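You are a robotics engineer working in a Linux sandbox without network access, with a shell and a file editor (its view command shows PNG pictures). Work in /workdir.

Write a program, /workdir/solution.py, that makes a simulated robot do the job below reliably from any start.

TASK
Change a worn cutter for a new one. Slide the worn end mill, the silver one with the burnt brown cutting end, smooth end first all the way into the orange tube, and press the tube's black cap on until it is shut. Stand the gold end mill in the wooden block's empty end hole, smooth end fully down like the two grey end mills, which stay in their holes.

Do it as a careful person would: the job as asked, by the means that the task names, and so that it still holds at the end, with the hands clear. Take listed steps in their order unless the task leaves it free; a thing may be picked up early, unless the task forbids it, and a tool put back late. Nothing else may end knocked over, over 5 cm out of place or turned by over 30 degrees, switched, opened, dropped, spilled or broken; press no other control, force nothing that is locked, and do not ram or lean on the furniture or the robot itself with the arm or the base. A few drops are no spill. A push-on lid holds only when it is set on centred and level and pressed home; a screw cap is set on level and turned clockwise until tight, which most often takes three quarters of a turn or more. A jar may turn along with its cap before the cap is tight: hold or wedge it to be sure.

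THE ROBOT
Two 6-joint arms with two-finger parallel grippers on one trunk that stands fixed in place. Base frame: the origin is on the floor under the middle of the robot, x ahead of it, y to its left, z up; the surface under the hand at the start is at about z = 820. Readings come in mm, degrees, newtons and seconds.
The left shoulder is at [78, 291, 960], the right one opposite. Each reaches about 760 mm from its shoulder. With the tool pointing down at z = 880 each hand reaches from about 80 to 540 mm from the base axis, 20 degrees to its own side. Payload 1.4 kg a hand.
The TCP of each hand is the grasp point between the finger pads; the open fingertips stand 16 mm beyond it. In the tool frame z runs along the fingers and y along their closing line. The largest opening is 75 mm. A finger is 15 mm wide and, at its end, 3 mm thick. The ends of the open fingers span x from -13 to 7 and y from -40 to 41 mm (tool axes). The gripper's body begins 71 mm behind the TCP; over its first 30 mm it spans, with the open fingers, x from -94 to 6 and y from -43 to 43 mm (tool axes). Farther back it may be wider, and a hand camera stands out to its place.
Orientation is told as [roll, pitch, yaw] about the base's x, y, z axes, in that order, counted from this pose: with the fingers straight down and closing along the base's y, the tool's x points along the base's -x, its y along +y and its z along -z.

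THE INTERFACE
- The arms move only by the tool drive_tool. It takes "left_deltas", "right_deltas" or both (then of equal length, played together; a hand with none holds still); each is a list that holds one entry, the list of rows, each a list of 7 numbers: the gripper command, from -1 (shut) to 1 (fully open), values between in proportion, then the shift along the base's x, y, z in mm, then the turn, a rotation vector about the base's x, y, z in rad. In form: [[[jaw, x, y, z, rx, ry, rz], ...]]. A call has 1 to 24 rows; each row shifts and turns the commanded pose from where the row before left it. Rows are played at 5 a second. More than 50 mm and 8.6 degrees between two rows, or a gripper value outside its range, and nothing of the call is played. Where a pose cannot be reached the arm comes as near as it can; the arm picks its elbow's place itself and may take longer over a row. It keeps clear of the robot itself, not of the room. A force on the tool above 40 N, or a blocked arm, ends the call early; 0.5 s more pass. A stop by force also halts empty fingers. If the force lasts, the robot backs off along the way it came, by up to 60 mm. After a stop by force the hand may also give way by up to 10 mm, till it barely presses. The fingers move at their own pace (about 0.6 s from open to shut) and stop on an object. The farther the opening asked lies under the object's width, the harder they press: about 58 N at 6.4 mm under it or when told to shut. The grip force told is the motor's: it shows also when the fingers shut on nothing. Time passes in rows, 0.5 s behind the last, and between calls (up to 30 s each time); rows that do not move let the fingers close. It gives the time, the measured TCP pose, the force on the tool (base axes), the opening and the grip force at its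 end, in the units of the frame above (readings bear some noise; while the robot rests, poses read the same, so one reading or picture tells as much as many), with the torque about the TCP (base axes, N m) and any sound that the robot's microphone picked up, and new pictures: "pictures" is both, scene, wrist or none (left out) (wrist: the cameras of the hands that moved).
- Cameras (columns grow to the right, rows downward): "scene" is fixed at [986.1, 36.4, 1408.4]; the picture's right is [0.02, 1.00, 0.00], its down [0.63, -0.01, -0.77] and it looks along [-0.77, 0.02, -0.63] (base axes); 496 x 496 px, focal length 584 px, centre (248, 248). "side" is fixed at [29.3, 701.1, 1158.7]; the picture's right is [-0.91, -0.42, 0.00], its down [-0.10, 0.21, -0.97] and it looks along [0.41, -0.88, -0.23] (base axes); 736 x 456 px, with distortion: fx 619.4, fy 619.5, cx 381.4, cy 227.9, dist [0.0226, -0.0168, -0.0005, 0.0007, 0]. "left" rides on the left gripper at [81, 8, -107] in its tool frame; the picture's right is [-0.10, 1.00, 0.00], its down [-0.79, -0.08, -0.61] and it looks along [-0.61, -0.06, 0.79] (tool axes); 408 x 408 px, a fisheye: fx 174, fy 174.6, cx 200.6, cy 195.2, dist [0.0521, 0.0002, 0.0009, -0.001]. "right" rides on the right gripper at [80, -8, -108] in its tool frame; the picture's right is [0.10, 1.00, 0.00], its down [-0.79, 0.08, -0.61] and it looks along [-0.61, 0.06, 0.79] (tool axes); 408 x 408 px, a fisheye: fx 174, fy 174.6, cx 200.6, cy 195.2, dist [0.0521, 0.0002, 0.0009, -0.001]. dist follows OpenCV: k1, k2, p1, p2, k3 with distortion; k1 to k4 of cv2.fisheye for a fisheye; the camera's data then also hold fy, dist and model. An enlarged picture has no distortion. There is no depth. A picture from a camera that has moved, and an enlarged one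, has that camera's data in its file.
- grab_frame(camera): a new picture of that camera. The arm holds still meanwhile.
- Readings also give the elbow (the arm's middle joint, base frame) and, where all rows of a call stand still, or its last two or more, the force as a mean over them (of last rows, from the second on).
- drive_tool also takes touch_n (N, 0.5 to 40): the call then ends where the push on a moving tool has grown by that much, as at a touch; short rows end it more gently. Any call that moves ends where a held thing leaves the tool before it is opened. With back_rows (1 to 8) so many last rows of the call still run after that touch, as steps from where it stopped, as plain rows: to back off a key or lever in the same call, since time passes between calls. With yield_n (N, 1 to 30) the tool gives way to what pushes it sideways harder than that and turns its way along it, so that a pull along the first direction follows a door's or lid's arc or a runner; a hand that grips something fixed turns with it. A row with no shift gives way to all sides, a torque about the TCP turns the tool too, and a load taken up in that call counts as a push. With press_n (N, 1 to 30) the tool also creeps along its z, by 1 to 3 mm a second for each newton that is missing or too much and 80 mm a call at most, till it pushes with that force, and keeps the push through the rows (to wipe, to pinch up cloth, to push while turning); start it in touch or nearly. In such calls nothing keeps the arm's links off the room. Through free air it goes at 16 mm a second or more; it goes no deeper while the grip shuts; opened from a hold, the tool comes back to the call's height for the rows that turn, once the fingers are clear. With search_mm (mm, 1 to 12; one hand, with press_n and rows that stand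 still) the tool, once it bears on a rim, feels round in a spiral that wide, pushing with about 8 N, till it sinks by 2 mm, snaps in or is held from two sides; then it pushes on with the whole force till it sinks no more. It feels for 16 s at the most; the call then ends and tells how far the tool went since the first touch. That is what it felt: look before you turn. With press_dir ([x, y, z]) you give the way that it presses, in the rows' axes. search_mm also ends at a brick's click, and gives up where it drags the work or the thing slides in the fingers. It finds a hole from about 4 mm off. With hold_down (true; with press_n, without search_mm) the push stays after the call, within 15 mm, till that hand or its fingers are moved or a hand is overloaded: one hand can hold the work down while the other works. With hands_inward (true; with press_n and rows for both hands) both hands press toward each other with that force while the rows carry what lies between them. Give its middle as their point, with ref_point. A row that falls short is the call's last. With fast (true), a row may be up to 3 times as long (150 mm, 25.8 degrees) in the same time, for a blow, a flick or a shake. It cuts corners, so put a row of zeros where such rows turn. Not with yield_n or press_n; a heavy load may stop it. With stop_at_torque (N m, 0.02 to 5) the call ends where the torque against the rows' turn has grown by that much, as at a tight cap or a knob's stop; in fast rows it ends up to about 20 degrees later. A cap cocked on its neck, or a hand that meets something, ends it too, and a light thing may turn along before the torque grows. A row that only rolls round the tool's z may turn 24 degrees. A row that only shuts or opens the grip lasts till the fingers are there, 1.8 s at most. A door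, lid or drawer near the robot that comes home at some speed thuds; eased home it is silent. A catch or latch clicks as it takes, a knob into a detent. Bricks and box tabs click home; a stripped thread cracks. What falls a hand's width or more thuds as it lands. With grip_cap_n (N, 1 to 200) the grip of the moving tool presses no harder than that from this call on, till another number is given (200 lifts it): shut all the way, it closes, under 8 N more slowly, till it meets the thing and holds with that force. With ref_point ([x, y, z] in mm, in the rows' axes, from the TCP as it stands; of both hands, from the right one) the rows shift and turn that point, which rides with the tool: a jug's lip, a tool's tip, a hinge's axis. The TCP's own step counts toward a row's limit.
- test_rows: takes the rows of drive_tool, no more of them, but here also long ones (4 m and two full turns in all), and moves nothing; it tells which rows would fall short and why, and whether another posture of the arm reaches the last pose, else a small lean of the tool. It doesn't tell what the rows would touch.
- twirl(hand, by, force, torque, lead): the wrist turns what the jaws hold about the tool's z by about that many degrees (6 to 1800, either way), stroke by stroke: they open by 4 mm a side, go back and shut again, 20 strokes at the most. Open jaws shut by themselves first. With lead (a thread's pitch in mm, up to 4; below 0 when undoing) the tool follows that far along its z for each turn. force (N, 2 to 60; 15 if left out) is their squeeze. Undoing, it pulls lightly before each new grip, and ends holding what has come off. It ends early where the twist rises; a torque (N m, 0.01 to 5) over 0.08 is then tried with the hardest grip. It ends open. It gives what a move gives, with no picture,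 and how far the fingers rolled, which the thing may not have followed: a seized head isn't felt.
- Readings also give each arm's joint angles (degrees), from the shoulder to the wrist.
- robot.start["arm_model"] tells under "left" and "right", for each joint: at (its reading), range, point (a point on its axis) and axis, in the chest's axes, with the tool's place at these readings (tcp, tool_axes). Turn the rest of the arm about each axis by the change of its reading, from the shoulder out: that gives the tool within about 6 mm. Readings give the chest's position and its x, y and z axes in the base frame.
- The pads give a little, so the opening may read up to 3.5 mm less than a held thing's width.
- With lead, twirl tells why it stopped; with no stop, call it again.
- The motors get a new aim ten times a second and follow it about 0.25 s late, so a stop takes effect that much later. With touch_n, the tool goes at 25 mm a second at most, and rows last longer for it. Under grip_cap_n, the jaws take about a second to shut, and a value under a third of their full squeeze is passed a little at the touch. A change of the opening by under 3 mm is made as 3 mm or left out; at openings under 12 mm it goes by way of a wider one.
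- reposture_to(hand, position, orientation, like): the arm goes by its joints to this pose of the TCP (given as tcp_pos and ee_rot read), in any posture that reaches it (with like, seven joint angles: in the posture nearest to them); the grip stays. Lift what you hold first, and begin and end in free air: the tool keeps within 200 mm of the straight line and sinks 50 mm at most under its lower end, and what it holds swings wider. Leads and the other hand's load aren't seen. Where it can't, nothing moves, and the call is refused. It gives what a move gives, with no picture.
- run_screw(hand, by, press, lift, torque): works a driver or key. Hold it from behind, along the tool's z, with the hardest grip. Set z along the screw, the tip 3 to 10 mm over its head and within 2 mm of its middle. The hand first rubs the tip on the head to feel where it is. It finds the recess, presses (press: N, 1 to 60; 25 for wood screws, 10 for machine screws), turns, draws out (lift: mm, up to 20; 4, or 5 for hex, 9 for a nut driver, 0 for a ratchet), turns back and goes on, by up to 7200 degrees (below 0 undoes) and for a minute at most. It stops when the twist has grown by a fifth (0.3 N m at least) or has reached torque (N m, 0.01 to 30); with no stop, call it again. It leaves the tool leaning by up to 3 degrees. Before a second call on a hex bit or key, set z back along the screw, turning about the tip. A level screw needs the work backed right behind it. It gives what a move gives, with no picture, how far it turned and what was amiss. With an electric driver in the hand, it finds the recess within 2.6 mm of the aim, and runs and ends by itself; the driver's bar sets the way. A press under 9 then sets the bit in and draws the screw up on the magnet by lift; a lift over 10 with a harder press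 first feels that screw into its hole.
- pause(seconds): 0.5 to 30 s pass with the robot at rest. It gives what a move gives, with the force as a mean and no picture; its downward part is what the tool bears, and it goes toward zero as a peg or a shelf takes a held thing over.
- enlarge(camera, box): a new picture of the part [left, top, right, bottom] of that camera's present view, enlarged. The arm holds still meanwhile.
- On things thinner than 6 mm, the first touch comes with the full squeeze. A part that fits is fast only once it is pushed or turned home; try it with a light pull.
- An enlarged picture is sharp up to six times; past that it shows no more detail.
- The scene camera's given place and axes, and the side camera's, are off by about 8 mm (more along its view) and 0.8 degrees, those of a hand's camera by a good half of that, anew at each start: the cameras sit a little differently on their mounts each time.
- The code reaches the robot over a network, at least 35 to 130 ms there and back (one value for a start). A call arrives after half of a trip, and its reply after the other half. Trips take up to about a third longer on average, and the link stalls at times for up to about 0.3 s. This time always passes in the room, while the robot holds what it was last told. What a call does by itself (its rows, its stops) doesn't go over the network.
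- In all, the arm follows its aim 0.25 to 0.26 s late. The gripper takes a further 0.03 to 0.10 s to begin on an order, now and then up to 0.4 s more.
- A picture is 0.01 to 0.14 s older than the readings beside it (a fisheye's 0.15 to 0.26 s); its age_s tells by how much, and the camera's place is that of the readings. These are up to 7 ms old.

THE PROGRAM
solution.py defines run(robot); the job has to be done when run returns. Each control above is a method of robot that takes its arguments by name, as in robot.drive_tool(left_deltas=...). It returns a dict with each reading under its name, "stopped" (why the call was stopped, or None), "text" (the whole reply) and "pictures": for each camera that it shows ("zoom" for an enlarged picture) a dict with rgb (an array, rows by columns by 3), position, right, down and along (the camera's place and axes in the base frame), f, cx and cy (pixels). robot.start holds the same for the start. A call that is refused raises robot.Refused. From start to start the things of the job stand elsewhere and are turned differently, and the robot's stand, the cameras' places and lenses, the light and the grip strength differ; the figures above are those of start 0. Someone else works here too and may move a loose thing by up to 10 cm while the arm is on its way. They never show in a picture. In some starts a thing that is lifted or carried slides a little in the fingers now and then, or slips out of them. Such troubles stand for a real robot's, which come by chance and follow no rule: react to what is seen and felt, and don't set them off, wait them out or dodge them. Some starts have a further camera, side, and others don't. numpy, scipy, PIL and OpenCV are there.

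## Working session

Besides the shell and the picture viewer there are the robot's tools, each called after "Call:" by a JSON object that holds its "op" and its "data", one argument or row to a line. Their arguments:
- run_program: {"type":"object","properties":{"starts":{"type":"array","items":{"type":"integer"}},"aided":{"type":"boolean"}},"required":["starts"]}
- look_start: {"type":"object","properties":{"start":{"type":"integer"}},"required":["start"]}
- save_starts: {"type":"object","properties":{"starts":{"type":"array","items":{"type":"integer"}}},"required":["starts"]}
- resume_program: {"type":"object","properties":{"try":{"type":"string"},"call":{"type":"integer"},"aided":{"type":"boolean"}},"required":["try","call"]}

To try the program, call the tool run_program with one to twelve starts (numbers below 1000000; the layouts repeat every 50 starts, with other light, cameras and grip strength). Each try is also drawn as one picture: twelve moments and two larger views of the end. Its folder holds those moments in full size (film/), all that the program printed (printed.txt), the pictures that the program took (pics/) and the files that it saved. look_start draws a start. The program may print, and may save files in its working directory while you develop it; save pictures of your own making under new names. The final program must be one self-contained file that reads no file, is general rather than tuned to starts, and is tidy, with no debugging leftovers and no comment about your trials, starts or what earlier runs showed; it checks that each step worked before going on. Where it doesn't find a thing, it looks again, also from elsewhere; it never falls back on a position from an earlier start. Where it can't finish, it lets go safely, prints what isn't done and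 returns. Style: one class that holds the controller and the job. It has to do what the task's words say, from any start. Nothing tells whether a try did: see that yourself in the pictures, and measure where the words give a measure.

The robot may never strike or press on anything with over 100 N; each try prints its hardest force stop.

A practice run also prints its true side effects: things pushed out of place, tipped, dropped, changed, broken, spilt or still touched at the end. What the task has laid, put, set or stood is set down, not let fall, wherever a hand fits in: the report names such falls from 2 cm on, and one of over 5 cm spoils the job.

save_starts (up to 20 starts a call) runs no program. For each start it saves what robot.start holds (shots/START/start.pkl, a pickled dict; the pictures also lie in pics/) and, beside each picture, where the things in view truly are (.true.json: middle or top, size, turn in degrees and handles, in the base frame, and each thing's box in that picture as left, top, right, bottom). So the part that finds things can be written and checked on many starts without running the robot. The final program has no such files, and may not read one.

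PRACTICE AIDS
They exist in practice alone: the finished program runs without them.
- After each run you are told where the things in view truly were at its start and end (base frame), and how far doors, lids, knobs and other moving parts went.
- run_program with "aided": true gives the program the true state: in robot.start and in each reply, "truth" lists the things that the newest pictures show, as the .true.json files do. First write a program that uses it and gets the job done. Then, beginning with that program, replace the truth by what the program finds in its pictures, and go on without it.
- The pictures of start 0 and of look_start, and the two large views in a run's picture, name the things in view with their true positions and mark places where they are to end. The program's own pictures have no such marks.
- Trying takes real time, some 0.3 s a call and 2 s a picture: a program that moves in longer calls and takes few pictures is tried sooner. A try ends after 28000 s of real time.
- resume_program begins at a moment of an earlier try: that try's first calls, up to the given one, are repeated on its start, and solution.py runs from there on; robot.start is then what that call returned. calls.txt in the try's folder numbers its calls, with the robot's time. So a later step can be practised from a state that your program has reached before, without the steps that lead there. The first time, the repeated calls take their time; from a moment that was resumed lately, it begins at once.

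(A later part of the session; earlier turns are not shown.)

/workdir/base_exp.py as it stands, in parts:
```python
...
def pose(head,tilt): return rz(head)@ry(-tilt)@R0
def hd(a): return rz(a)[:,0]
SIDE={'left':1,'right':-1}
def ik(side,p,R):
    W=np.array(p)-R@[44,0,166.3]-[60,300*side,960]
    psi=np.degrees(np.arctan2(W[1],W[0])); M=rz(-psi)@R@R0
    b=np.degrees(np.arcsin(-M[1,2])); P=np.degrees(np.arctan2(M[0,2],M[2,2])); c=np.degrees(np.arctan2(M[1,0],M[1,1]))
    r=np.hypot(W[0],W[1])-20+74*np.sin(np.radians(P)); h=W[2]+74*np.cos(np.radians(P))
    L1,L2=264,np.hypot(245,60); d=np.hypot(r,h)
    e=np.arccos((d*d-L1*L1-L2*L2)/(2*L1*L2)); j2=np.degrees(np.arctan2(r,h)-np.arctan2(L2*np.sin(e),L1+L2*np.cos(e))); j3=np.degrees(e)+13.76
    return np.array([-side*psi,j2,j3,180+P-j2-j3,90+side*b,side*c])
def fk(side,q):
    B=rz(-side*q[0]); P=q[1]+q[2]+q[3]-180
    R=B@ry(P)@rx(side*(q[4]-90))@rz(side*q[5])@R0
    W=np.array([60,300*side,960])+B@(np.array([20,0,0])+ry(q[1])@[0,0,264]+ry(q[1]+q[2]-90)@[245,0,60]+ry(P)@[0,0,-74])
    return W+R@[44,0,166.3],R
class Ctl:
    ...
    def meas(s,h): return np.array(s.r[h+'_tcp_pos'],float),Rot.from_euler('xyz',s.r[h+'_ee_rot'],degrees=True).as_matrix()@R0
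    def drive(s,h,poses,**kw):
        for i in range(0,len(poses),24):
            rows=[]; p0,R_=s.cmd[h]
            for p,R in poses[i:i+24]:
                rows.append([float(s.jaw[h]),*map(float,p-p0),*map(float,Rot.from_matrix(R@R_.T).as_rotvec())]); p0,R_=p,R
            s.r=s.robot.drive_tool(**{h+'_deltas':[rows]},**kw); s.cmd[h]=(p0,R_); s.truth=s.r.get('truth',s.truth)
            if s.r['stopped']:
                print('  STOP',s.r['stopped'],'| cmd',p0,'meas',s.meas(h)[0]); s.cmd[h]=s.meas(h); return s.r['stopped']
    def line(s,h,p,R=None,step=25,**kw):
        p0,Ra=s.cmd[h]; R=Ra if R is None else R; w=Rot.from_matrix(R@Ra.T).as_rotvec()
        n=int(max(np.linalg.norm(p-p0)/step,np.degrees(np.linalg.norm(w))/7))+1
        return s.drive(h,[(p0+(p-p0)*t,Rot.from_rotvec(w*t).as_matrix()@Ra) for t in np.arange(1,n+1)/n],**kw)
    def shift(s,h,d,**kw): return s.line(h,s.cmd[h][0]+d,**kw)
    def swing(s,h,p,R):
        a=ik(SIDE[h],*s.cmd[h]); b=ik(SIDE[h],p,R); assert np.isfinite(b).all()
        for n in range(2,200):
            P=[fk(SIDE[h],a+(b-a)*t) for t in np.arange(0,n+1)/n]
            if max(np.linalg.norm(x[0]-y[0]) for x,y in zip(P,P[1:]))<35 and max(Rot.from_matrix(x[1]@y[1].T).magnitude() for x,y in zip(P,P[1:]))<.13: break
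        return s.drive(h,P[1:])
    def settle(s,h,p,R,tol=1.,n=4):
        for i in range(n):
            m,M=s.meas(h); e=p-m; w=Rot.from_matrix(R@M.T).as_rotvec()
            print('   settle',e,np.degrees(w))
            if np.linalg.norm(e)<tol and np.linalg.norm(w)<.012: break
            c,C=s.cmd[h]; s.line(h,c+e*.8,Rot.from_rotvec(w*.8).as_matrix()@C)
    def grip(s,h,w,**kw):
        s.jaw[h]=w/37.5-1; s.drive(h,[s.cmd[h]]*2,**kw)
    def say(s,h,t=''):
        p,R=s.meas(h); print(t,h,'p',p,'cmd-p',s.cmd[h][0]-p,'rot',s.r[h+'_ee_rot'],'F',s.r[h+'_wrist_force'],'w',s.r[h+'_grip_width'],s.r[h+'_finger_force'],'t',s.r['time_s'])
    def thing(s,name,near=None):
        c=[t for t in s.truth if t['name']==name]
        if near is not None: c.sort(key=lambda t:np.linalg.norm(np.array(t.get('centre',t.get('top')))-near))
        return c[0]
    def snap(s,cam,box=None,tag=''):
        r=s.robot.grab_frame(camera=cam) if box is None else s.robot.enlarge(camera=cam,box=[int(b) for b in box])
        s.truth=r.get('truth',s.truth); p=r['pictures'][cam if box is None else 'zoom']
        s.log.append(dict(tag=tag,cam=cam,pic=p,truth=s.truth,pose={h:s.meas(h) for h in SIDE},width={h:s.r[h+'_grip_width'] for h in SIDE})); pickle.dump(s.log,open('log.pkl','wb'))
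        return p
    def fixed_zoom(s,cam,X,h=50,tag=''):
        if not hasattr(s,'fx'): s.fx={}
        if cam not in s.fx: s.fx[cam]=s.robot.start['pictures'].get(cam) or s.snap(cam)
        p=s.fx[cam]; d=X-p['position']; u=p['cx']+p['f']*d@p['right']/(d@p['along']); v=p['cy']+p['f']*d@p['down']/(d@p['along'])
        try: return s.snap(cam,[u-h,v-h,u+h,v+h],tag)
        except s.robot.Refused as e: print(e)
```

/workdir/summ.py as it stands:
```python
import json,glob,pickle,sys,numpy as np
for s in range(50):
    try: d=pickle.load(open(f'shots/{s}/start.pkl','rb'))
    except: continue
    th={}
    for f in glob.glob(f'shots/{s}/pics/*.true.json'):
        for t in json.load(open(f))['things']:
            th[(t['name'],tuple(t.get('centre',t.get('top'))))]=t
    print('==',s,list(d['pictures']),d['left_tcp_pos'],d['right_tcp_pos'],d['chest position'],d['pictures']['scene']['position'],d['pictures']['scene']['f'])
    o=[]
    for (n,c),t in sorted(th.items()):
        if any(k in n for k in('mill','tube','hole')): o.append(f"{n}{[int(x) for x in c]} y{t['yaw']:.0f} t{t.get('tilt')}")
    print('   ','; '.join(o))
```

Call:
{"op": "run_program", "data": {
  "starts": [0,1]
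}}

```text
start 0: the program crashed; ended at 23 s after 28 calls; force stops 0; side effects: none; picture: runs/005_start0/film.png
truly, at the start (base frame, mm): worn 12 mm end mill middle [344.0, 100.0, 826.0], turned -90.0 degrees; tube top [487.0, 61.0, 824.0], turned -115.0 degrees; end mill tube middle [487.0, 61.0, 866.0], turned -115.0 degrees; 12 mm end mill middle [459.0, 150.0, 826.0], turned -90.0 degrees; fourth block hole top [620.0, 63.0, 828.0], turned -90.0 degrees; tube cap middle [360.0, 10.0, 829.0], turned -90.0 degrees; tool holder middle [362.0, 503.0, 1087.0], turned -90.0 degrees; 12 mm end mill middle [620.0, 177.0, 869.0], turned -90.0 degrees; 12 mm end mill middle [620.0, 101.0, 869.0], turned -50.0 degrees; collet nut middle [620.0, 320.0, 927.0], turned -90.0 degrees; tool holder middle [449.0, 511.0, 1082.0], turned -90.0 degrees; end mill block middle [620.0, 120.0, 838.0], turned -90.0 degrees; collet chuck middle [620.0, 320.0, 882.0], turned -90.0 degrees; collet middle [626.0, -140.0, 844.0], turned -90.0 degrees; collet middle [626.0, -192.0, 844.0], turned -90.0 degrees; tool holder middle [554.0, 517.0, 1090.0], turned -90.0 degrees
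truly, at the end (base frame, mm): worn 12 mm end mill middle [344.0, 100.0, 826.0], turned -90.0 degrees; tube top [487.0, 61.0, 824.0], turned -115.0 degrees; end mill tube middle [487.0, 61.0, 866.0], turned -115.0 degrees; 12 mm end mill middle [459.0, 150.0, 826.0], turned -90.0 degrees; fourth block hole top [620.0, 63.0, 828.0], turned -90.0 degrees; 12 mm end mill middle [620.0, 101.0, 869.0], turned -50.0 degrees; 12 mm end mill middle [620.0, 177.0, 869.0], turned -90.0 degrees; end mill block middle [620.0, 120.0, 838.0], turned -90.0 degrees; collet nut middle [620.0, 320.0, 927.0], turned -90.0 degrees; bench scale tare button middle [764.0, 60.0, 839.0], slid to -0.0 (shut 0.0, open 2.0); tube cap middle [360.0, 10.0, 829.0], turned -90.0 degrees; taper wiper middle [750.0, 260.0, 873.0], turned -90.0 degrees; collet chuck middle [620.0, 320.0, 882.0], turned -90.0 degrees; bench scale middle [850.0, 115.0, 829.0], turned -90.0 degrees; collet middle [626.0, -140.0, 844.0], turned -90.0 degrees; collet middle [676.0, -140.0, 844.0], turned -90.0 degrees
truly, parts that move: bench scale tare button slides from 0 (shut) to 2 (open) mm: -0 at the start, -0 to -0 on the way, -0 at the end
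0.57 -0.06  0.09  0.11  0.06] [-1.1, -0.8, 2.0]
left 1.5 [1.45 1.19 1.76 1.69 1.55 1.66] lag [ 0.05  0.31 -0.26 -0.19 -0.05 -0.16] [-5.5, 1.4, -0.3]
left 1.25 [1.37 1.14 1.78 1.13 1.61 1.5 ] lag [-0.12  0.11 -0.53  0.12 -0.36 -0.25] [-6.5, 3.0, -1.5]
left 1.0 [1.09 1.05 1.72 1.1  1.01 1.1 ] lag [-0.09 -0.05 -0.72 -0.1  -0.01 -0.1 ] [-4.8, 0.8, -1.3]
left 0.75 [0.9  1.03 1.5  0.74 1.01 1.11] lag [-0.15 -0.28 -0.75  0.01 -0.26 -0.36] [-1.9, 0.6, -2.3]
left 0.5 [0.63 1.01 1.21 0.16 0.51 0.76] lag [-0.13 -0.51 -0.71  0.34 -0.01 -0.26] [-5.2, 2.8, -2.2]
left 0.25 [0.48 1.   0.4  0.59 0.5  0.56] lag [-0.23 -0.75 -0.15 -0.34 -0.25 -0.31] [-2.1, -0.4, -3.7]
left 0.0 [0.28 0.91 0.37 0.41 0.46 0.2 ] lag [-0.28 -0.91 -0.37 -0.41 -0.46 -0.2 ] [2.8, -1.4, -3.3]
left -0.25 [0.1  0.56 0.26 0.06 0.5  0.04] lag [-0.35 -0.81 -0.51 -0.31 -0.75 -0.29] [2.4, -0.6, -1.6]
left -0.5 [-0.4   0.29  0.07 -0.25 -0.24 -0.32] lag [-0.1  -0.79 -0.57 -0.25 -0.26 -0.18] [2.6, -1.3, -0.9]
left -0.75 [-0.49  0.07 -0.04 -0.83 -0.25 -0.34] lag [-0.26 -0.82 -0.71  0.08 -0.5  -0.41] [-1.9, 0.7, -2.1]
left -1.0 [-0.89 -0.29 -0.53 -0.97 -0.77 -0.86] lag [-0.11 -0.71 -0.47 -0.03 -0.23 -0.14] [5.8, -1.8, -0.5]
left -1.25 [-1.03 -0.29 -0.57 -1.04 -0.9  -0.93] lag [-0.22 -0.96 -0.68 -0.21 -0.35 -0.32] [-4.7, 0.9, -3.4]
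left -1.5 [-1.23 -0.39 -1.2  -1.11 -1.01 -1.  ] lag [-0.27 -1.11 -0.3  -0.39 -0.49 -0.5 ] [-5.9, 0.2, -3.0]
left -1.75 [-1.51 -0.69 -1.29 -1.26 -1.32 -1.59] lag [-0.24 -1.06 -0.46 -0.49 -0.43 -0.16] [-0.4, -1.2, -2.5]
left -2.0 [-1.73 -1.   -2.01 -1.24 -1.46 -1.63] lag [-0.27 -1.    0.01 -0.76 -0.54 -0.37] [-0.4, -1.1, -2.9]
Traceback (most recent call last):
  File "solution.py", line 79, in run
    c.drive(h,[fk(sd,q0+x)]); q=ik(sd,*c.meas(h)); print(h,x,q-q0,'lag',q0+x-q,c.r[h+'_wrist_force'])
    ~~~~~~~^^^^^^^^^^^^^^^^^
  File "solution.py", line 34, in drive
    s.r=s.robot.drive_tool(**{h+'_deltas':[rows]},**kw); s.cmd[h]=(p0,R_); s.truth=s.r.get('truth',s.truth)
        ~~~~~~~~~~~~~~~~~~^^^^^^^^^^^^^^^^^^^^^^^^^^^^^
Refused: row 1 steps farther than a row can; nothing moved

start 1: the program crashed; ended at 0 s after 1 calls; force stops 0; side effects: none; picture: runs/005_start1/film.png
truly, at the start (base frame, mm): worn 12 mm end mill middle [343.0, 0.0, 826.0], turned -90.0 degrees; tube top [481.0, -77.0, 824.0], turned -151.0 degrees; end mill tube middle [481.0, -77.0, 866.0], turned -151.0 degrees; 12 mm end mill middle [459.0, 50.0, 826.0], turned -90.0 degrees; fourth block hole top [620.0, -37.0, 828.0], turned -90.0 degrees; tube cap middle [360.0, -90.0, 829.0], turned -90.0 degrees; tool holder middle [362.0, 403.0, 1087.0], turned -90.0 degrees; collet middle [626.0, -240.0, 844.0], turned -90.0 degrees; 12 mm end mill middle [620.0, 1.0, 869.0], turned -50.0 degrees; 12 mm end mill middle [620.0, 77.0, 869.0], turned -90.0 degrees; collet middle [626.0, -292.0, 844.0], turned -90.0 degrees; tool holder middle [449.0, 411.0, 1082.0], turned -90.0 degrees; end mill block middle [620.0, 20.0, 838.0], turned -90.0 degrees; collet nut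 middle [620.0, 220.0, 927.0], turned -90.0 degrees; collet middle [626.0, -344.0, 844.0], turned -90.0 degrees; collet chuck middle [620.0, 220.0, 882.0], turned -90.0 degrees
truly, at the end (base frame, mm): worn 12 mm end mill middle [343.0, 0.0, 826.0], turned -90.0 degrees; tube top [481.0, -77.0, 824.0], turned -151.0 degrees; end mill tube middle [481.0, -77.0, 866.0], turned -151.0 degrees; 12 mm end mill middle [459.0, 50.0, 826.0], turned -90.0 degrees; fourth block hole top [620.0, -37.0, 828.0], turned -90.0 degrees; tube cap middle [360.0, -90.0, 829.0], turned -90.0 degrees; tool holder middle [362.0, 403.0, 1087.0], turned -90.0 degrees; collet middle [626.0, -240.0, 844.0], turned -90.0 degrees; 12 mm end mill middle [620.0, 1.0, 869.0], turned -50.0 degrees; 12 mm end mill middle [620.0, 77.0, 869.0], turned -90.0 degrees; collet middle [626.0, -292.0, 844.0], turned -90.0 degrees; tool holder middle [449.0, 411.0, 1082.0], turned -90.0 degrees; end mill block middle [620.0, 20.0, 838.0], turned -90.0 degrees; collet nut middle [620.0, 220.0, 927.0], turned -90.0 degrees; collet middle [626.0, -344.0, 844.0], turned -90.0 degrees; collet chuck middle [620.0, 220.0, 882.0], turned -90.0 degrees
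Traceback (most recent call last):
  File "solution.py", line 76, in run
    sd=SIDE[h]; c.swing(h,P,R); q0=ik(sd,*c.cmd[h]); print('q0',q0)
                ~~~~~~~^^^^^^^
  File "solution.py", line 47, in swing
    return s.drive(h,P[1:])
           ~~~~~~~^^^^^^^^^
  File "solution.py", line 34, in drive
    s.r=s.robot.drive_tool(**{h+'_deltas':[rows]},**kw); s.cmd[h]=(p0,R_); s.truth=s.r.get('truth',s.truth)
        ~~~~~~~~~~~~~~~~~~^^^^^^^^^^^^^^^^^^^^^^^^^^^^^
Refused: 1.0026666666666664 is not a number from -1 to 1
```

Call:
{"op": "save_starts", "data": {
  "starts": [50,51,52,53,54,55,56,57,58,59,60,61,62,63,64,65,66,67,68,69]
}}

```text
shots/50: start.pkl, pics/000_scene.true.json, pics/000_right.true.json, pics/000_left.true.json, pics/000_side.true.json
shots/51: start.pkl, pics/000_scene.true.json, pics/000_right.true.json, pics/000_left.true.json, pics/000_side.true.json
shots/52: start.pkl, pics/000_scene.true.json, pics/000_right.true.json, pics/000_left.true.json, pics/000_side.true.json
shots/53: start.pkl, pics/000_scene.true.json, pics/000_right.true.json, pics/000_left.true.json, pics/000_side.true.json
shots/54: start.pkl, pics/000_scene.true.json, pics/000_right.true.json, pics/000_left.true.json, pics/000_side.true.json
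shots/55: start.pkl, pics/000_scene.true.json, pics/000_right.true.json, pics/000_left.true.json, pics/000_side.true.json
shots/56: start.pkl, pics/000_scene.true.json, pics/000_right.true.json, pics/000_left.true.json, pics/000_side.true.json
shots/57: start.pkl, pics/000_scene.true.json, pics/000_right.true.json, pics/000_left.true.json, pics/000_side.true.json
shots/58: start.pkl, pics/000_scene.true.json, pics/000_right.true.json, pics/000_left.true.json, pics/000_side.true.json
shots/59: start.pkl, pics/000_scene.true.json, pics/000_right.true.json, pics/000_left.true.json, pics/000_side.true.json
shots/60: start.pkl, pics/000_scene.true.json, pics/000_right.true.json, pics/000_left.true.json, pics/000_side.true.json
shots/61: start.pkl, pics/000_scene.true.json, pics/000_right.true.json, pics/000_left.true.json, pics/000_side.true.json
shots/62: start.pkl, pics/000_scene.true.json, pics/000_right.true.json, pics/000_left.true.json, pics/000_side.true.json
shots/63: start.pkl, pics/000_scene.true.json, pics/000_right.true.json, pics/000_left.true.json, pics/000_side.true.json
shots/64: start.pkl, pics/000_scene.true.json, pics/000_right.true.json, pics/000_left.true.json, pics/000_side.true.json
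shots/65: start.pkl, pics/000_scene.true.json, pics/000_right.true.json, pics/000_left.true.json, pics/000_side.true.json
shots/66: start.pkl, pics/000_scene.true.json, pics/000_right.true.json, pics/000_left.true.json, pics/000_side.true.json
shots/67: start.pkl, pics/000_scene.true.json, pics/000_right.true.json, pics/000_left.true.json, pics/000_side.true.json
shots/68: start.pkl, pics/000_scene.true.json, pics/000_right.true.json, pics/000_left.true.json, pics/000_side.true.json
shots/69: start.pkl, pics/000_scene.true.json, pics/000_right.true.json, pics/000_left.true.json, pics/000_side.true.json
```

```bash
cd /workdir; sed -i 's/rows.append(\[float(s.jaw\[h\])/rows.append([float(np.clip(s.jaw[h],-1,1))/' base_exp.py; cat base_exp.py > solution.py; cat >> solution.py <<'E'
def run(robot):
    c=Ctl(robot); np.set_printoptions(precision=2,suppress=True,linewidth=200); out=[]
    for h,P,R in (('left',np.array([600,100,1040.]),pose(-23,70)),('right',np.array([400,-200,1000.]),pose(20,20))):
        sd=SIDE[h]; c.swing(h,P,R); q0=ik(sd,*c.cmd[h]); print('q0',q0)
        seq=[0,0]+list(np.arange(1,7)*.25)+list(1.5-np.arange(1,13)*.25)+[0,1.5,1.5,1.5,0,-1.5,-1.5,-1.5,0,0]
        for x in seq:
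            c.drive(h,[fk(sd,q0+x)]); q=ik(sd,*c.meas(h)); print(h,x,q-q0,'lag',q0+x-q,c.meas(h)[0]-c.cmd[h][0])
        for amp in (1.0,.7,1.0):
            c.drive(h,[fk(sd,q0+x*amp) for x in (1,-1,.8,-.7,.6,-.5,.4,-.3,.2,-.1,0)]); q=ik(sd,*c.meas(h)); print('dither',amp,q-q0,c.meas(h)[0]-c.cmd[h][0])
            c.drive(h,[fk(sd,q0-x*amp) for x in (1,-1,.8,-.7,.6,-.5,.4,-.3,.2,-.1,0)]); q=ik(sd,*c.meas(h)); print('dither',-amp,q-q0,c.meas(h)[0]-c.cmd[h][0])
        r=robot.pause(seconds=5); c.r=r; print('pause',ik(sd,*c.meas(h))-q0)
        for i in range(6):
            c.drive(h,[c.cmd[h]]*3); print('still',ik(sd,*c.meas(h))-q0,c.meas(h)[0]-c.cmd[h][0])
E
python3 - <<'E'
import pickle,numpy as np
for s in list(range(50,70)):
    d=pickle.load(open(f'/workdir/shots/{s}/start.pkl','rb')); e=pickle.load(open(f'/workdir/shots/{s-50}/start.pkl','rb'))
    print(s,d['pictures']['scene']['position'],d['pictures']['scene']['f'],e['pictures']['scene']['position'],'side',d['pictures'].get('side',{}).get('position'),d['left_tcp_pos'],e['left_tcp_pos'])
E
python3 summ.py >/dev/null; sed -i 's/range(50)/range(int(sys.argv[1]),int(sys.argv[2]))/' summ.py; python3 summ.py 50 54
```

```text
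50 [ 961.    33.7 1443.6] 583.6 [ 986.1   36.4 1408.4] side [ 474.1 -660.4 1208.8] [294.6, 161.9, 1024.5] [295.0, 159.5, 1024.0]
51 [ 795.6  -60.9 1604. ] 535.5 [ 813.1  105.4 1573.5] side [ 467.8 -741.  1225.1] [252.3, 101.5, 1024.8] [260.4, 78.5, 1025.2]
52 [1060.1  274.5 1510. ] 570.3 [1057.6  294.7 1368.1] side [1577.6  346.7 1200.9] [252.6, 469.4, 1019.8] [301.9, 144.0, 1023.3]
53 [ 802.5 -175.  1574.6] 608.9 [ 802.3  -80.5 1600.5] side [ 602.7 -687.7 1145. ] [254.8, 97.6, 1023.7] [297.5, 153.1, 1023.4]
54 [ 904.9 -184.1 1597.8] 568.7 [ 592.1  627.9 1630. ] side [1203.8  330.4 1269.6] [276.8, 442.9, 1020.7] [276.8, 443.0, 1020.7]
55 [ 403.3  573.7 1449.2] 487.6 [ 135.9  546.4 1606.8] side [1073.1  299.4 1289.6] [250.6, 111.3, 1023.0] [270.0, 450.5, 1020.2]
56 [1046.1    5.9 1462.9] 576.0 [ 863.3  810.4 1882.1] side [ 162.7  633.6 1268.3] [247.9, 113.8, 1022.4] [260.1, 462.2, 1021.2]
57 [1007.8 -119.2 1430.9] 591.8 [ 942.3  -13.9 1524.4] side [ 412.4 -697.8 1257.6] [295.0, 155.7, 1023.5] [251.7, 102.9, 1023.9]
58 [ 789.4  264.  1576.1] 573.5 [ 921.5  221.1 1495.2] side [1410.   216.5 1393.1] [263.8, 71.7, 1023.9] [300.0, 145.8, 1023.6]
59 [ 840.8 -235.3 1553.7] 681.4 [ 982.1  288.1 1384.1] side [1052.2  336.4 1221.8] [252.6, 99.2, 1023.3] [254.5, 101.8, 1023.0]
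60 [ 940.9   63.6 1518.8] 540.5 [1098.2  148.1 1431.6] side [ 365.2 -765.2 1174.9] [257.8, 87.9, 1024.1] [269.0, 450.0, 1025.4]
61 [1340.2  143.6 1629.1] 681.4 [ 964.4  173.  1509.1] side [ 982.8 -506.5 1264.5] [261.6, 80.5, 1023.7] [261.9, 79.4, 1023.5]
62 [1058.6  124.2 1422.8] 595.2 [ 925.   361.1 1633.7] side [ 103.4 -685.5 1133.6] [249.9, 106.1, 1023.3] [277.3, 440.8, 1021.9]
63 [1017.7  -77.8 1431. ] 578.2 [ 891.2  211.8 1545.9] side [ 530.  -732.5 1176.7] [250.2, 110.9, 1022.9] [291.7, 162.1, 1023.7]
64 [ 894.9 -355.  1392. ] 674.9 [ 774.2  261.6 1573.7] side [ 261.1 -715.6 1222. ] [251.7, 106.3, 1023.2] [301.1, 142.3, 1023.6]
65 [ 834.6  189.1 1558.5] 555.7 [ 752.3  241.7 1603.3] side [  45.3 -619.8 1104.1] [288.3, 165.4, 1023.6] [297.8, 147.4, 1023.9]
66 [ 991.8  -56.1 1407.5] 589.7 [ 834.7  133.3 1552.1] side [ 357.3 -784.4 1150.3] [264.1, 83.3, 1019.0] [258.9, 90.7, 1018.6]
67 [ 814.3   67.9 1592. ] 545.2 [ 969.2  161.3 1415. ] side [ 375.9 -663.  1265.8] [287.3, 172.2, 1023.1] [292.1, 162.1, 1023.3]
68 [ 919.5   16.5 1544.9] 551.8 [ 166.  -568.3 1368.9] side [  49.7  626.4 1133.7] [253.9, 97.8, 1023.3] [293.4, 162.5, 1023.0]
69 [ 752.8  373.7 1503.1] 550.8 [1024.1  -86.9 1424.4] side [ 611.3 -723.6 1274.9] [264.1, 71.8, 1023.8] [258.7, 84.9, 1023.7]
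== 50 ['scene', 'right', 'left', 'side'] [294.6, 161.9, 1024.5] [263.0, -73.5, 1023.3] [0.1, -0.0, 960.1] [ 961.    33.7 1443.6] 583.6
    12 mm end mill[459, 150, 826] y-90 t90; 12 mm end mill[620, 101, 869] y-50 t0; 12 mm end mill[620, 177, 869] y-90 t0; end mill block[620, 120, 838] y-90 t0; end mill tube[487, 61, 866] y-115 t0; fourth block hole[620, 63, 828] y-90 tNone; tube[487, 61, 824] y-115 tNone; tube cap[360, 10, 829] y-90 t0; worn 12 mm end mill[344, 100, 826] y-90 t90
== 51 ['scene', 'right', 'left', 'side'] [252.3, 101.5, 1024.8] [294.8, -153.9, 1023.2] [0.0, -0.0, 960.1] [ 795.6  -60.9 1604. ] 535.5
    12 mm end mill[459, 50, 826] y-90 t90; 12 mm end mill[620, 1, 869] y-50 t0; 12 mm end mill[620, 77, 869] y-90 t0; end mill block[620, 20, 838] y-90 t0; end mill tube[481, -77, 866] y-151 t0; fourth block hole[620, -37, 828] y-90 tNone; tube[481, -77, 824] y-151 tNone; tube cap[360, -90, 829] y-90 t0; worn 12 mm end mill[343, 0, 826] y-90 t90
== 52 ['scene', 'right', 'left', 'side'] [252.6, 469.4, 1019.8] [259.3, -89.1, 1023.5] [0.1, -0.1, 959.9] [1060.1  274.5 1510. ] 570.3
    12 mm end mill[559, 150, 826] y-90 t90; end mill tube[499, -51, 866] y-172 t0; fourth block hole[720, 63, 828] y-90 tNone; tube[499, -51, 824] y-172 tNone; tube cap[460, 10, 829] y-90 t0; worn 12 mm end mill[444, 100, 826] y-90 t90
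== 53 ['scene', 'right', 'left', 'side'] [254.8, 97.6, 1023.7] [247.8, -115.8, 1022.7] [-0.1, 0.2, 960.2] [ 802.5 -175.  1574.6] 608.9
    12 mm end mill[459, 150, 826] y-90 t90; 12 mm end mill[620, 101, 869] y-50 t0; 12 mm end mill[620, 177, 869] y-90 t0; end mill block[620, 120, 838] y-90 t0; end mill tube[398, -117, 866] y-130 t0; fourth block hole[620, 63, 828] y-90 tNone; tube[398, -117, 824] y-130 tNone; tube cap[360, 10, 829] y-90 t0; worn 12 mm end mill[344, 100, 826] y-90 t90
```

Call:
{"op": "run_program", "data": {
  "starts": [0],
  "aided": true
}}

```text
start 0: the program ran to its end; ended at 108 s after 88 calls; force stops 0; side effects: none; picture: runs/007_start0/film.png
truly, at the start (base frame, mm): worn 12 mm end mill middle [344.0, 100.0, 826.0], turned -90.0 degrees; tube top [487.0, 61.0, 824.0], turned -115.0 degrees; end mill tube middle [487.0, 61.0, 866.0], turned -115.0 degrees; 12 mm end mill middle [459.0, 150.0, 826.0], turned -90.0 degrees; fourth block hole top [620.0, 63.0, 828.0], turned -90.0 degrees; tube cap middle [360.0, 10.0, 829.0], turned -90.0 degrees; tool holder middle [362.0, 503.0, 1087.0], turned -90.0 degrees; 12 mm end mill middle [620.0, 177.0, 869.0], turned -90.0 degrees; 12 mm end mill middle [620.0, 101.0, 869.0], turned -50.0 degrees; collet nut middle [620.0, 320.0, 927.0], turned -90.0 degrees; tool holder middle [449.0, 511.0, 1082.0], turned -90.0 degrees; end mill block middle [620.0, 120.0, 838.0], turned -90.0 degrees; collet chuck middle [620.0, 320.0, 882.0], turned -90.0 degrees; collet middle [626.0, -140.0, 844.0], turned -90.0 degrees; collet middle [626.0, -192.0, 844.0], turned -90.0 degrees; tool holder middle [554.0, 517.0, 1090.0], turned -90.0 degrees
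truly, at the end (base frame, mm): worn 12 mm end mill middle [344.0, 100.0, 826.0], turned -90.0 degrees; tube top [487.0, 61.0, 824.0], turned -115.0 degrees; end mill tube middle [487.0, 61.0, 866.0], turned -115.0 degrees; 12 mm end mill middle [459.0, 150.0, 826.0], turned -90.0 degrees; fourth block hole top [620.0, 63.0, 828.0], turned -90.0 degrees; 12 mm end mill middle [620.0, 101.0, 869.0], turned -50.0 degrees; 12 mm end mill middle [620.0, 177.0, 869.0], turned -90.0 degrees; end mill block middle [620.0, 120.0, 838.0], turned -90.0 degrees; collet nut middle [620.0, 320.0, 927.0], turned -90.0 degrees; bench scale tare button middle [764.0, 60.0, 839.0], slid to -0.0 (shut 0.0, open 2.0); collet chuck middle [620.0, 320.0, 882.0], turned -90.0 degrees; taper wiper middle [750.0, 260.0, 873.0], turned -90.0 degrees; tube cap middle [360.0, 10.0, 829.0], turned -90.0 degrees; collet middle [626.0, -192.0, 844.0], turned -90.0 degrees; collet middle [626.0, -244.0, 844.0], turned -90.0 degrees; collet middle [626.0, -140.0, 844.0], turned -90.0 degrees
truly, parts that move: bench scale tare button slides from 0 (shut) to 2 (open) mm: -0 at the start, -0 to -0 on the way, -0 at the end
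06 -0.62 -0.31 -0.42 -0.22 -0.06] [-2.35 -0.93 -5.54]
right -0.5 [-0.48  0.28 -0.34 -0.02 -0.37 -0.16] lag [-0.02 -0.78 -0.16 -0.48 -0.13 -0.34] [-1.98 -0.55 -5.81]
right -0.75 [-0.51 -0.2  -0.57 -0.51 -0.4  -0.54] lag [-0.24 -0.55 -0.18 -0.24 -0.35 -0.21] [-1.38  0.27 -4.42]
right -1.0 [-1.04 -0.57 -0.47 -0.81 -0.89 -0.64] lag [ 0.04 -0.43 -0.53 -0.19 -0.11 -0.36] [-2.26 -0.9  -5.56]
right -1.25 [-1.17 -0.66 -1.01 -0.85 -1.01 -1.02] lag [-0.08 -0.59 -0.24 -0.4  -0.24 -0.23] [-1.91 -0.54 -5.14]
right -1.5 [-1.43 -0.87 -1.23 -1.31 -1.32 -1.32] lag [-0.07 -0.63 -0.27 -0.19 -0.18 -0.18] [-1.14 -0.26 -5.45]
right 0 [-0.39 -0.37 -0.17  0.06 -0.27 -0.36] lag [ 0.39  0.37  0.17 -0.06  0.27  0.36] [ 0.7  -1.8   2.99]
right 1.5 [1.04 1.12 0.89 1.45 0.94 1.02] lag [0.46 0.38 0.61 0.05 0.56 0.48] [ 2.87 -0.69  5.12]
right 1.5 [1.06 1.1  0.95 1.41 0.95 1.04] lag [0.44 0.4  0.55 0.09 0.55 0.46] [ 2.77 -0.59  4.92]
right 1.5 [1.06 1.1  0.95 1.41 0.95 1.04] lag [0.44 0.4  0.55 0.09 0.55 0.46] [ 2.77 -0.59  4.92]
right 0 [-0.09  0.91 -0.1   0.59  0.03 -0.21] lag [ 0.09 -0.91  0.1  -0.59 -0.03  0.21] [-1.2  -1.2  -5.21]
right -1.5 [-1.77 -0.71 -1.46 -0.92 -1.49 -1.55] lag [ 0.27 -0.79 -0.04 -0.58 -0.01  0.05] [-1.24 -2.16 -5.55]
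right -1.5 [-1.77 -0.68 -1.49 -0.92 -1.49 -1.56] lag [ 0.27 -0.82 -0.01 -0.58 -0.01  0.06] [-1.14 -2.16 -5.55]
right -1.5 [-1.77 -0.68 -1.51 -0.9  -1.49 -1.56] lag [ 0.27 -0.82  0.01 -0.6  -0.01  0.06] [-1.14 -2.16 -5.45]
right 0 [-0.12 -0.61 -0.17 -0.32 -0.01 -0.08] lag [0.12 0.61 0.17 0.32 0.01 0.08] [ 1.7  -0.3   4.69]
right 0 [-0.1  -0.61 -0.15 -0.34 -0.   -0.07] lag [0.1  0.61 0.15 0.34 0.   0.07] [ 1.7  -0.2   4.59]
dither 1.0 [-0.01  0.22 -0.11  0.1  -0.19 -0.01] [ 0.    0.5  -0.81]
dither -1.0 [-0.12  0.18  0.14 -0.12 -0.03 -0.12] [ 0.3  -0.7  -1.71]
dither 0.7 [ 0.04  0.17  0.16  0.27 -0.02 -0.17] [-1.6  -0.3  -2.01]
dither -0.7 [ 0.11  0.11 -0.13 -0.08  0.13  0.1 ] [0.8  0.6  0.09]
dither 1.0 [-0.14 -0.09  0.26 -0.27 -0.02 -0.04] [ 0.3  -0.8  -0.61]
dither -1.0 [ 0.12  0.04  0.03 -0.08  0.24  0.11] [ 0.2   0.2  -0.31]
pause [ 0.14  0.04  0.02 -0.08  0.25  0.13]
still [ 0.14  0.04  0.02 -0.08  0.25  0.13] [ 0.2   0.3  -0.31]
still [ 0.14  0.04  0.02 -0.08  0.25  0.13] [ 0.2   0.3  -0.31]
still [ 0.14  0.04  0.02 -0.08  0.25  0.13] [ 0.2   0.3  -0.31]
still [ 0.14  0.05 -0.01 -0.06  0.25  0.13] [ 0.2   0.3  -0.21]
still [ 0.14  0.05 -0.01 -0.06  0.25  0.13] [ 0.2   0.3  -0.21]
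still [ 0.14  0.05 -0.01 -0.06  0.25  0.13] [ 0.2   0.3  -0.21]
```

```bash
cd /workdir; head -70 runs/007_start0/printed.txt
```

```text
q0 [19.45 21.47 91.9  -3.33 86.67 -1.21]
left 0 [ 0.14 -0.66 -0.05  0.1   0.29  0.21] lag [-0.14  0.66  0.05 -0.1  -0.29 -0.21] [-1.2  -0.3   6.39]
left 0 [ 0.12 -0.67 -0.04  0.1   0.28  0.21] lag [-0.12  0.67  0.04 -0.1  -0.28 -0.21] [-1.2  -0.2   6.39]
left 0.25 [ 0.31 -0.4   0.08  0.11  0.37  0.22] lag [-0.06  0.65  0.17  0.14 -0.12  0.03] [-0.14 -0.16  8.14]
left 0.5 [ 0.44 -0.07 -0.01  0.37  0.49  0.27] lag [0.06 0.57 0.51 0.13 0.01 0.23] [ 1.28  0.36 10.07]
left 0.75 [0.47 0.12 0.38 0.49 0.42 0.32] lag [0.28 0.63 0.37 0.26 0.33 0.43] [1.66 1.74 9.98]
left 1.0 [0.63 0.33 0.65 0.6  0.59 0.84] lag [0.37 0.67 0.35 0.4  0.41 0.16] [ 2.09  1.99 10.66]
left 1.25 [0.9  0.46 0.99 0.92 0.73 1.01] lag [0.35 0.79 0.26 0.33 0.52 0.24] [ 1.48  1.71 10.82]
left 1.5 [1.31 0.71 1.28 1.17 1.47 1.36] lag [0.19 0.79 0.22 0.33 0.03 0.14] [ 1.43  1.5  10.46]
left 1.25 [1.22 0.64 1.31 1.21 1.39 1.32] lag [ 0.03  0.61 -0.06  0.04 -0.14 -0.07] [-0.42  0.81  5.52]
left 1.0 [0.99 0.61 1.34 1.11 1.17 1.23] lag [ 0.01  0.39 -0.34 -0.11 -0.17 -0.23] [-1.51  0.99  0.66]
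left 0.75 [0.96 0.63 1.25 0.99 1.   0.91] lag [-0.21  0.12 -0.5  -0.24 -0.25 -0.16] [-2.64 -0.56 -3.72]
left 0.5 [0.85 0.61 1.26 0.61 1.05 0.64] lag [-0.35 -0.11 -0.76 -0.11 -0.55 -0.14] [-3.02 -1.04 -7.53]
left 0.25 [0.44 0.63 0.74 0.51 0.74 0.61] lag [-0.19 -0.38 -0.49 -0.26 -0.49 -0.36] [-1.74 -0.16 -8.56]
left 0.0 [ 0.04  0.51  0.66 -0.17  0.03  0.14] lag [-0.04 -0.51 -0.66  0.17 -0.03 -0.14] [-1.   -0.1  -9.61]
left -0.25 [-0.1   0.46  0.27 -0.33 -0.01  0.12] lag [-0.15 -0.71 -0.52  0.08 -0.24 -0.37] [ -0.71  -0.97 -10.78]
left -0.5 [-0.42  0.29 -0.01 -0.37 -0.34 -0.48] lag [-0.08 -0.79 -0.49 -0.13 -0.16 -0.02] [ -0.55  -0.17 -12.07]
left -0.75 [-0.54  0.1  -0.2  -0.5  -0.36 -0.51] lag [-0.21 -0.85 -0.55 -0.25 -0.39 -0.24] [ -1.04  -0.9  -13.68]
left -1.0 [-0.93 -0.13 -0.67 -0.99 -1.11 -0.87] lag [-0.07 -0.87 -0.33 -0.01  0.11 -0.13] [  0.14  -1.26 -11.2 ]
left -1.25 [-1.14 -0.46 -0.66 -1.17 -1.13 -0.85] lag [-0.11 -0.79 -0.59 -0.08 -0.12 -0.4 ] [ -0.63  -0.94 -12.85]
left -1.5 [-1.23 -0.85 -0.96 -1.3  -1.09 -1.16] lag [-0.27 -0.65 -0.54 -0.2  -0.41 -0.34] [ -1.03  -1.54 -11.51]
left 0 [-0.35 -0.66 -0.11 -0.73 -0.24 -0.12] lag [0.35 0.66 0.11 0.73 0.24 0.12] [1.8  2.4  9.99]
left 1.5 [1.21 0.77 1.56 0.94 1.09 1.24] lag [ 0.29  0.73 -0.06  0.56  0.41  0.26] [1.13 1.6  8.56]
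left 1.5 [1.17 0.79 1.62 0.85 0.96 1.22] lag [ 0.33  0.71 -0.12  0.65  0.54  0.28] [1.13 1.6  8.16]
left 1.5 [1.18 0.77 1.67 0.82 0.96 1.23] lag [ 0.32  0.73 -0.17  0.68  0.54  0.27] [1.03 1.6  8.06]
left 0 [0.28 0.65 0.82 0.33 0.26 0.22] lag [-0.28 -0.65 -0.82 -0.33 -0.26 -0.22] [ -3.    -1.3  -14.01]
left -1.5 [-1.47 -0.61 -1.03 -1.26 -1.53 -1.14] lag [-0.03 -0.89 -0.47 -0.24  0.03 -0.36] [ -0.23  -0.64 -13.51]
left -1.5 [-1.63 -0.59 -1.1  -1.2  -1.59 -1.16] lag [ 0.13 -0.91 -0.4  -0.3   0.09 -0.34] [  0.37   0.76 -13.31]
left -1.5 [-1.65 -0.6  -1.13 -1.16 -1.6  -1.17] lag [ 0.15 -0.9  -0.37 -0.34  0.1  -0.33] [  0.37   0.86 -13.11]
left 0 [-0.34 -0.45 -0.56 -0.61 -0.08 -0.52] lag [0.34 0.45 0.56 0.61 0.08 0.52] [ 3.3   2.7  11.09]
left 0 [-0.36 -0.43 -0.5  -0.68 -0.13 -0.34] lag [0.36 0.43 0.5  0.68 0.13 0.34] [ 3.3   2.6  10.69]
dither 1.0 [-0.13  0.08  0.07  0.15 -0.09 -0.17] [-0.    1.2  -1.91]
dither -1.0 [ 0.03 -0.04  0.06  0.19  0.15 -0.1 ] [-0.5   0.4  -0.71]
dither 0.7 [ 0.15 -0.09  0.13  0.26  0.27 -0.07] [-1.2  -0.3  -1.11]
dither -0.7 [-0.04  0.01  0.04  0.05  0.1  -0.19] [ 0.1   0.8  -0.61]
dither 1.0 [ 0.01  0.12 -0.09  0.27  0.13 -0.12] [-0.    0.4  -1.41]
dither -1.0 [-0.19 -0.03 -0.21  0.54 -0.14 -0.26] [-0.    1.8  -0.01]
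pause [-0.13 -0.05 -0.19  0.44  0.01 -0.23]
still [-0.13 -0.03 -0.25  0.47  0.02 -0.23] [0.2  1.5  0.49]
still [-0.13 -0.03 -0.25  0.47  0.02 -0.23] [0.2  1.5  0.49]
still [-0.13 -0.01 -0.29  0.5   0.01 -0.23] [0.3  1.5  0.59]
still [-0.13  0.01 -0.34  0.53  0.01 -0.23] [0.4  1.5  0.69]
still [-0.13  0.01 -0.34  0.53  0.01 -0.23] [0.4  1.5  0.69]
still [-0.12  0.01 -0.37  0.56  0.02 -0.23] [0.4  1.4  0.79]
q0 [16.22  9.2  89.95 60.89 88.71 -3.55]
right 0 [0.44 0.55 0.03 0.2  0.46 0.59] lag [-0.44 -0.55 -0.03 -0.2  -0.46 -0.59] [-1.1   1.6  -3.51]
right 0 [0.44 0.55 0.03 0.2  0.46 0.59] lag [-0.44 -0.55 -0.03 -0.2  -0.46 -0.59] [-1.1   1.6  -3.51]
right 0.25 [ 0.51  0.41  0.64 -0.08  0.49  0.65] lag [-0.26 -0.16 -0.39  0.33 -0.24 -0.4 ] [-0.42  1.16 -2.71]
right 0.5 [ 0.52  0.41  0.68 -0.01  0.5   0.66] lag [-0.02  0.09 -0.18  0.51 -0.   -0.16] [ 1.27  0.64 -0.05]
right 0.75 [0.64 0.41 0.69 0.37 0.63 0.67] lag [0.11 0.34 0.06 0.38 0.12 0.08] [1.69 0.15 2.47]
right 1.0 [0.75 0.45 1.13 0.49 0.66 0.67] lag [ 0.25  0.55 -0.13  0.51  0.34  0.33] [ 1.53 -0.33  2.76]
right 1.25 [0.99 0.89 1.21 1.37 0.93 0.97] lag [ 0.26  0.36  0.04 -0.12  0.32  0.28] [-0.21 -0.97  2.21]
right 1.5 [1.05 0.92 1.53 1.4  0.94 0.93] lag [ 0.45  0.58 -0.03  0.1   0.56  0.57] [ 0.47 -1.39  3.12]
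right 1.25 [1.07 0.9  1.59 1.27 0.93 0.95] lag [ 0.18  0.35 -0.34 -0.02  0.32  0.3 ] [-1.41 -0.87  0.31]
right 1.0 [1.01 0.92 1.1  1.43 1.03 0.99] lag [-0.01  0.08 -0.1  -0.43 -0.03  0.01] [-2.17 -0.73 -0.24]
right 0.75 [0.9  0.81 1.18 0.88 0.77 0.89] lag [-0.15 -0.06 -0.43 -0.13 -0.02 -0.14] [-2.41  0.25 -2.53]
right 0.5 [0.69 0.81 0.91 0.75 0.65 0.89] lag [-0.19 -0.31 -0.41 -0.25 -0.15 -0.39] [-2.73  0.24 -3.95]
right 0.25 [0.54 0.86 0.46 0.64 0.76 0.37] lag [-0.29 -0.61 -0.21 -0.39 -0.51 -0.12] [-2.12 -0.24 -4.81]
right 0.0 [0.19 0.74 0.43 0.51 0.36 0.43] lag [-0.19 -0.74 -0.43 -0.51 -0.36 -0.43] [-3.4  -0.5  -6.81]
right -0.25 [-0.19  0.37  0.06  0.17 -0.03 -0.19] lag [-0.06 -0.62 -0.31 -0.42 -0.22 -0.06] [-2.35 -0.93 -5.54]
right -0.5 [-0.48  0.28 -0.34 -0.02 -0.37 -0.16] lag [-0.02 -0.78 -0.16 -0.48 -0.13 -0.34] [-1.98 -0.55 -5.81]
right -0.75 [-0.51 -0.2  -0.57 -0.51 -0.4  -0.54] lag [-0.24 -0.55 -0.18 -0.24 -0.35 -0.21] [-1.38  0.27 -4.42]
right -1.0 [-1.04 -0.57 -0.47 -0.81 -0.89 -0.64] lag [ 0.04 -0.43 -0.53 -0.19 -0.11 -0.36] [-2.26 -0.9  -5.56]
right -1.25 [-1.17 -0.66 -1.01 -0.85 -1.01 -1.02] lag [-0.08 -0.59 -0.24 -0.4  -0.24 -0.23] [-1.91 -0.54 -5.14]
right -1.5 [-1.43 -0.87 -1.23 -1.31 -1.32 -1.32] lag [-0.07 -0.63 -0.27 -0.19 -0.18 -0.18] [-1.14 -0.26 -5.45]
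right 0 [-0.39 -0.37 -0.17  0.06 -0.27 -0.36] lag [ 0.39  0.37  0.17 -0.06  0.27  0.36] [ 0.7  -1.8   2.99]
right 1.5 [1.04 1.12 0.89 1.45 0.94 1.02] lag [0.46 0.38 0.61 0.05 0.56 0.48] [ 2.87 -0.69  5.12]
right 1.5 [1.06 1.1  0.95 1.41 0.95 1.04] lag [0.44 0.4  0.55 0.09 0.55 0.46] [ 2.77 -0.59  4.92]
right 1.5 [1.06 1.1  0.95 1.41 0.95 1.04] lag [0.44 0.4  0.55 0.09 0.55 0.46] [ 2.77 -0.59  4.92]
right 0 [-0.09  0.91 -0.1   0.59  0.03 -0.21] lag [ 0.09 -0.91  0.1  -0.59 -0.03  0.21] [-1.2  -1.2  -5.21]
```

```bash
cd /workdir; cat >> base_exp.py <<'E'
    def dither(s,h,amp=.8):
        sd=SIDE[h]; q0=ik(sd,*s.cmd[h]); s.drive(h,[fk(sd,q0+x*amp) for x in (1,-1,.8,-.7,.6,-.5,.4,-.3,.2,-.1,0)])
    def wzoom(s,h,tag,X=(25,0,25),half=60):
        d=np.array(X)-[79.8,7.8*SIDE[h],-107.2]; al=np.array([-.609,-.06*SIDE[h],.791]); ri=np.array([-.097*SIDE[h],.995,0]); dn=np.cross(al,ri)
        x,y,z=d@ri,d@dn,d@al; th=np.arctan2(np.hypot(x,y),z); r=174*th*(1+.0521*th*th)/max(np.hypot(x,y),1e-9)
        u,v=200.6+x*r,195.2+y*r
        return s.snap(h,[u-half,v-half,u+half,v+half],tag)
    def cen(s,name,near):
        s.snap('scene',None,'truth'); a=s.truth
        try: return np.array(s.thing(name,near)['centre']),s.thing(name,near)
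        except IndexError:
            s.snap('side',None,'truth'); return np.array(s.thing(name,near)['centre']),s.thing(name,near)
    def touch(s,h,d,n=6,**kw): return s.shift(h,np.array([0,0,-float(d)]),step=4,touch_n=n,**kw)
    def regrasp(s,h,name,G,spot,tilt=15):
        R=pose(0,tilt); s.jaw[h]=0
        s.swing(h,G+[0,0,140],R); s.line(h,G+[0,0,75]); s.wzoom(h,name+' Ahigh',(10,0,60),70); s.line(h,G+[0,0,45]); s.settle(h,G+[0,0,45],R,2,2); s.wzoom(h,name+' Alow',(10,0,40),70)
        s.touch(h,60); s.grip(h,0); z=s.meas(h)[0][2]
        s.shift(h,np.array([0,0,45.])); s.wzoom(h,name+' Aheld',(10,0,20),70)
        P=np.array([*spot,z+35]); R=pose(-100,tilt); s.swing(h,P,R); s.touch(h,60,5); s.grip(h,34); s.shift(h,np.array([0,0,80.]))
        G,t=s.cen(name,P); yaw=t['yaw']+90
        if np.cos(np.radians(yaw+100))<0: yaw+=180
        d=hd(yaw); R=pose(yaw+180,-20); P=G-d*33+[0,0,11]
        s.swing(h,P+[0,0,70],R); s.wzoom(h,name+' Bhigh',(10,0,80),70)
        s.line(h,P+[0,0,25]); s.settle(h,P+[0,0,25],R,1.5,3); s.wzoom(h,name+' Blow',(25,0,45),70)
        s.touch(h,50); s.wzoom(h,name+' Btouch',(30,0,25),70); s.grip(h,0); s.say(h,'B gripped')
        s.shift(h,np.array([0,0,60.])); s.wzoom(h,name+' Bheld',(35,0,28),60); s.shift(h,np.array([0,0,110.]))
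    def over(s,h,name,T,R,tag,off,heights=(30,10)):
        "T: target top point; off: centre height above the low end"
        P=T+[0,0,2*off+50]-R[:,2]*[1,1,0]*(25 if off>20 else 0)
        s.swing(h,P,R); s.dither(h)
        for hh in heights:
            for i in range(3):
                C,t=s.cen(name,s.meas(h)[0]-[0,0,off]); e=T+[0,0,hh+off]-C; print(tag,hh,'err',e,t['tilt'])
                if np.abs(e).max()<1.1: break
                s.shift(h,e); s.dither(h,.6)
            s.wzoom(h,f'{tag} {hh}',R.T@(np.array([0,0,-1.])*(70 if off>20 else 25))+[0,0,14],65)
            for cam in ('scene','side'): s.fixed_zoom(cam,T+[0,0,15],42,f'{tag} {hh}')
E
cat base_exp.py > solution.py; cat >> solution.py <<'E'
def run(robot):
    c=Ctl(robot); h='left'
    g=[t for t in c.truth if t['name']=='12 mm end mill' and t['tilt']>45][0]; G=np.array(g['centre'])
    Wn=np.array(c.thing('worn 12 mm end mill')['centre']); T=np.array(c.thing('end mill tube')['centre'])+[0,0,46]; K=np.array(c.thing('tube cap')['centre']); H=np.array(c.thing('fourth block hole')['top'])+[0,0,28]
    c.swing('right',np.array([230,-400,1030.]),pose(-30,10))
    for cam in ('scene','side'):
        for n,X in (('tube',T+[0,0,15]),('hole',H+[0,0,15]),('worn',Wn),('gold',G),('cap',K)): c.fixed_zoom(cam,X,42,'bg '+n)
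    c.regrasp(h,'worn 12 mm end mill',Wn,Wn[:2]+[40,115],10)
    head=np.degrees(np.arctan2(T[1]-300,T[0]-60)); R=pose(head,70)
    c.over(h,'worn 12 mm end mill',T,R,'worn over',41.5)
    c.touch(h,100,6); c.say(h,'in tube'); print(c.cen('worn 12 mm end mill',T)[1],c.thing('end mill tube')); c.wzoom(h,'in tube',(20,0,20)); c.fixed_zoom('scene',T,42,'in tube')
    c.grip(h,40); print(c.r['text'][-300:]); c.shift(h,np.array([0,0,15.])); c.shift(h,np.array([0,0,40.])-R[:,2]*30); c.wzoom(h,'released',(60,0,40)); c.fixed_zoom('scene',T,42,'released'); print(c.cen('worn 12 mm end mill',T)[1],c.thing('end mill tube'))
    T=np.array(c.thing('end mill tube')['centre'])+[0,0,46]
    R=pose(np.degrees(np.arctan2(K[1]-300,K[0]-60)),20); c.jaw[h]=.7
    c.swing(h,K+[0,0,170],R); c.line(h,K+[0,0,50]); c.settle(h,K+[0,0,50],R,2,2); c.wzoom(h,'cap low',(10,0,40)); c.touch(h,60); c.wzoom(h,'cap touch',(0,0,10)); c.shift(h,np.array([0,0,5.])); c.grip(h,0,grip_cap_n=30); c.grip(h,0); c.say(h,'cap gripped')
    c.shift(h,np.array([0,0,150.])); c.wzoom(h,'cap held',(0,0,10),40)
    R=pose(np.degrees(np.arctan2(T[1]-300,T[0]-60)),20)
    c.over(h,'tube cap',T,R,'cap over',9,(25,8))
    c.touch(h,40,6); c.say(h,'cap touch'); print(c.cen('tube cap',T)[1],c.thing('end mill tube')); c.fixed_zoom('scene',T,42,'cap touch'); c.fixed_zoom('side',T,42,'cap touch')
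    c.drive(h,[c.cmd[h]]*10,press_n=20,press_dir=[0,0,-1]); print(c.r['text'][-500:]); c.cmd[h]=c.meas(h); c.say(h,'pressed'); print(c.cen('tube cap',T)[1],c.thing('end mill tube')); c.fixed_zoom('scene',T,42,'cap pressed'); c.fixed_zoom('side',T,42,'cap pressed')
    c.grip(h,60); c.shift(h,np.array([0,0,80.])); print(c.cen('tube cap',T)[1],c.thing('end mill tube')); c.fixed_zoom('scene',T,42,'cap done')
    c.grip(h,40,grip_cap_n=200)
    c.regrasp(h,'12 mm end mill',G,Wn[:2]+[60,115],25)
    R=pose(np.degrees(np.arctan2(H[1]-300,H[0]-60)),70)
    c.over(h,'12 mm end mill',H,R,'gold over',41.5)
    c.touch(h,25,5); c.say(h,'gold touch'); print(c.cen('12 mm end mill',H+[0,0,40])[1]); c.wzoom(h,'gold touch',R.T@[0,0,-70]+[0,0,14],65); c.fixed_zoom('scene',H+[0,0,15],42,'gold touch')
    c.drive(h,[c.cmd[h]]*10,press_n=8,press_dir=[0,0,-1],search_mm=5); print(c.r['text'][-500:]); c.cmd[h]=c.meas(h); c.say(h,'searched'); print(c.cen('12 mm end mill',H+[0,0,40])[1]); c.fixed_zoom('scene',H+[0,0,15],42,'gold searched')
    c.grip(h,30); c.shift(h,np.array([0,0,50.])-R[:,2]*40); print(c.cen('12 mm end mill',H)[1]); c.fixed_zoom('scene',H+[0,0,15],42,'gold done')
E
```

```text
(no output)
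```

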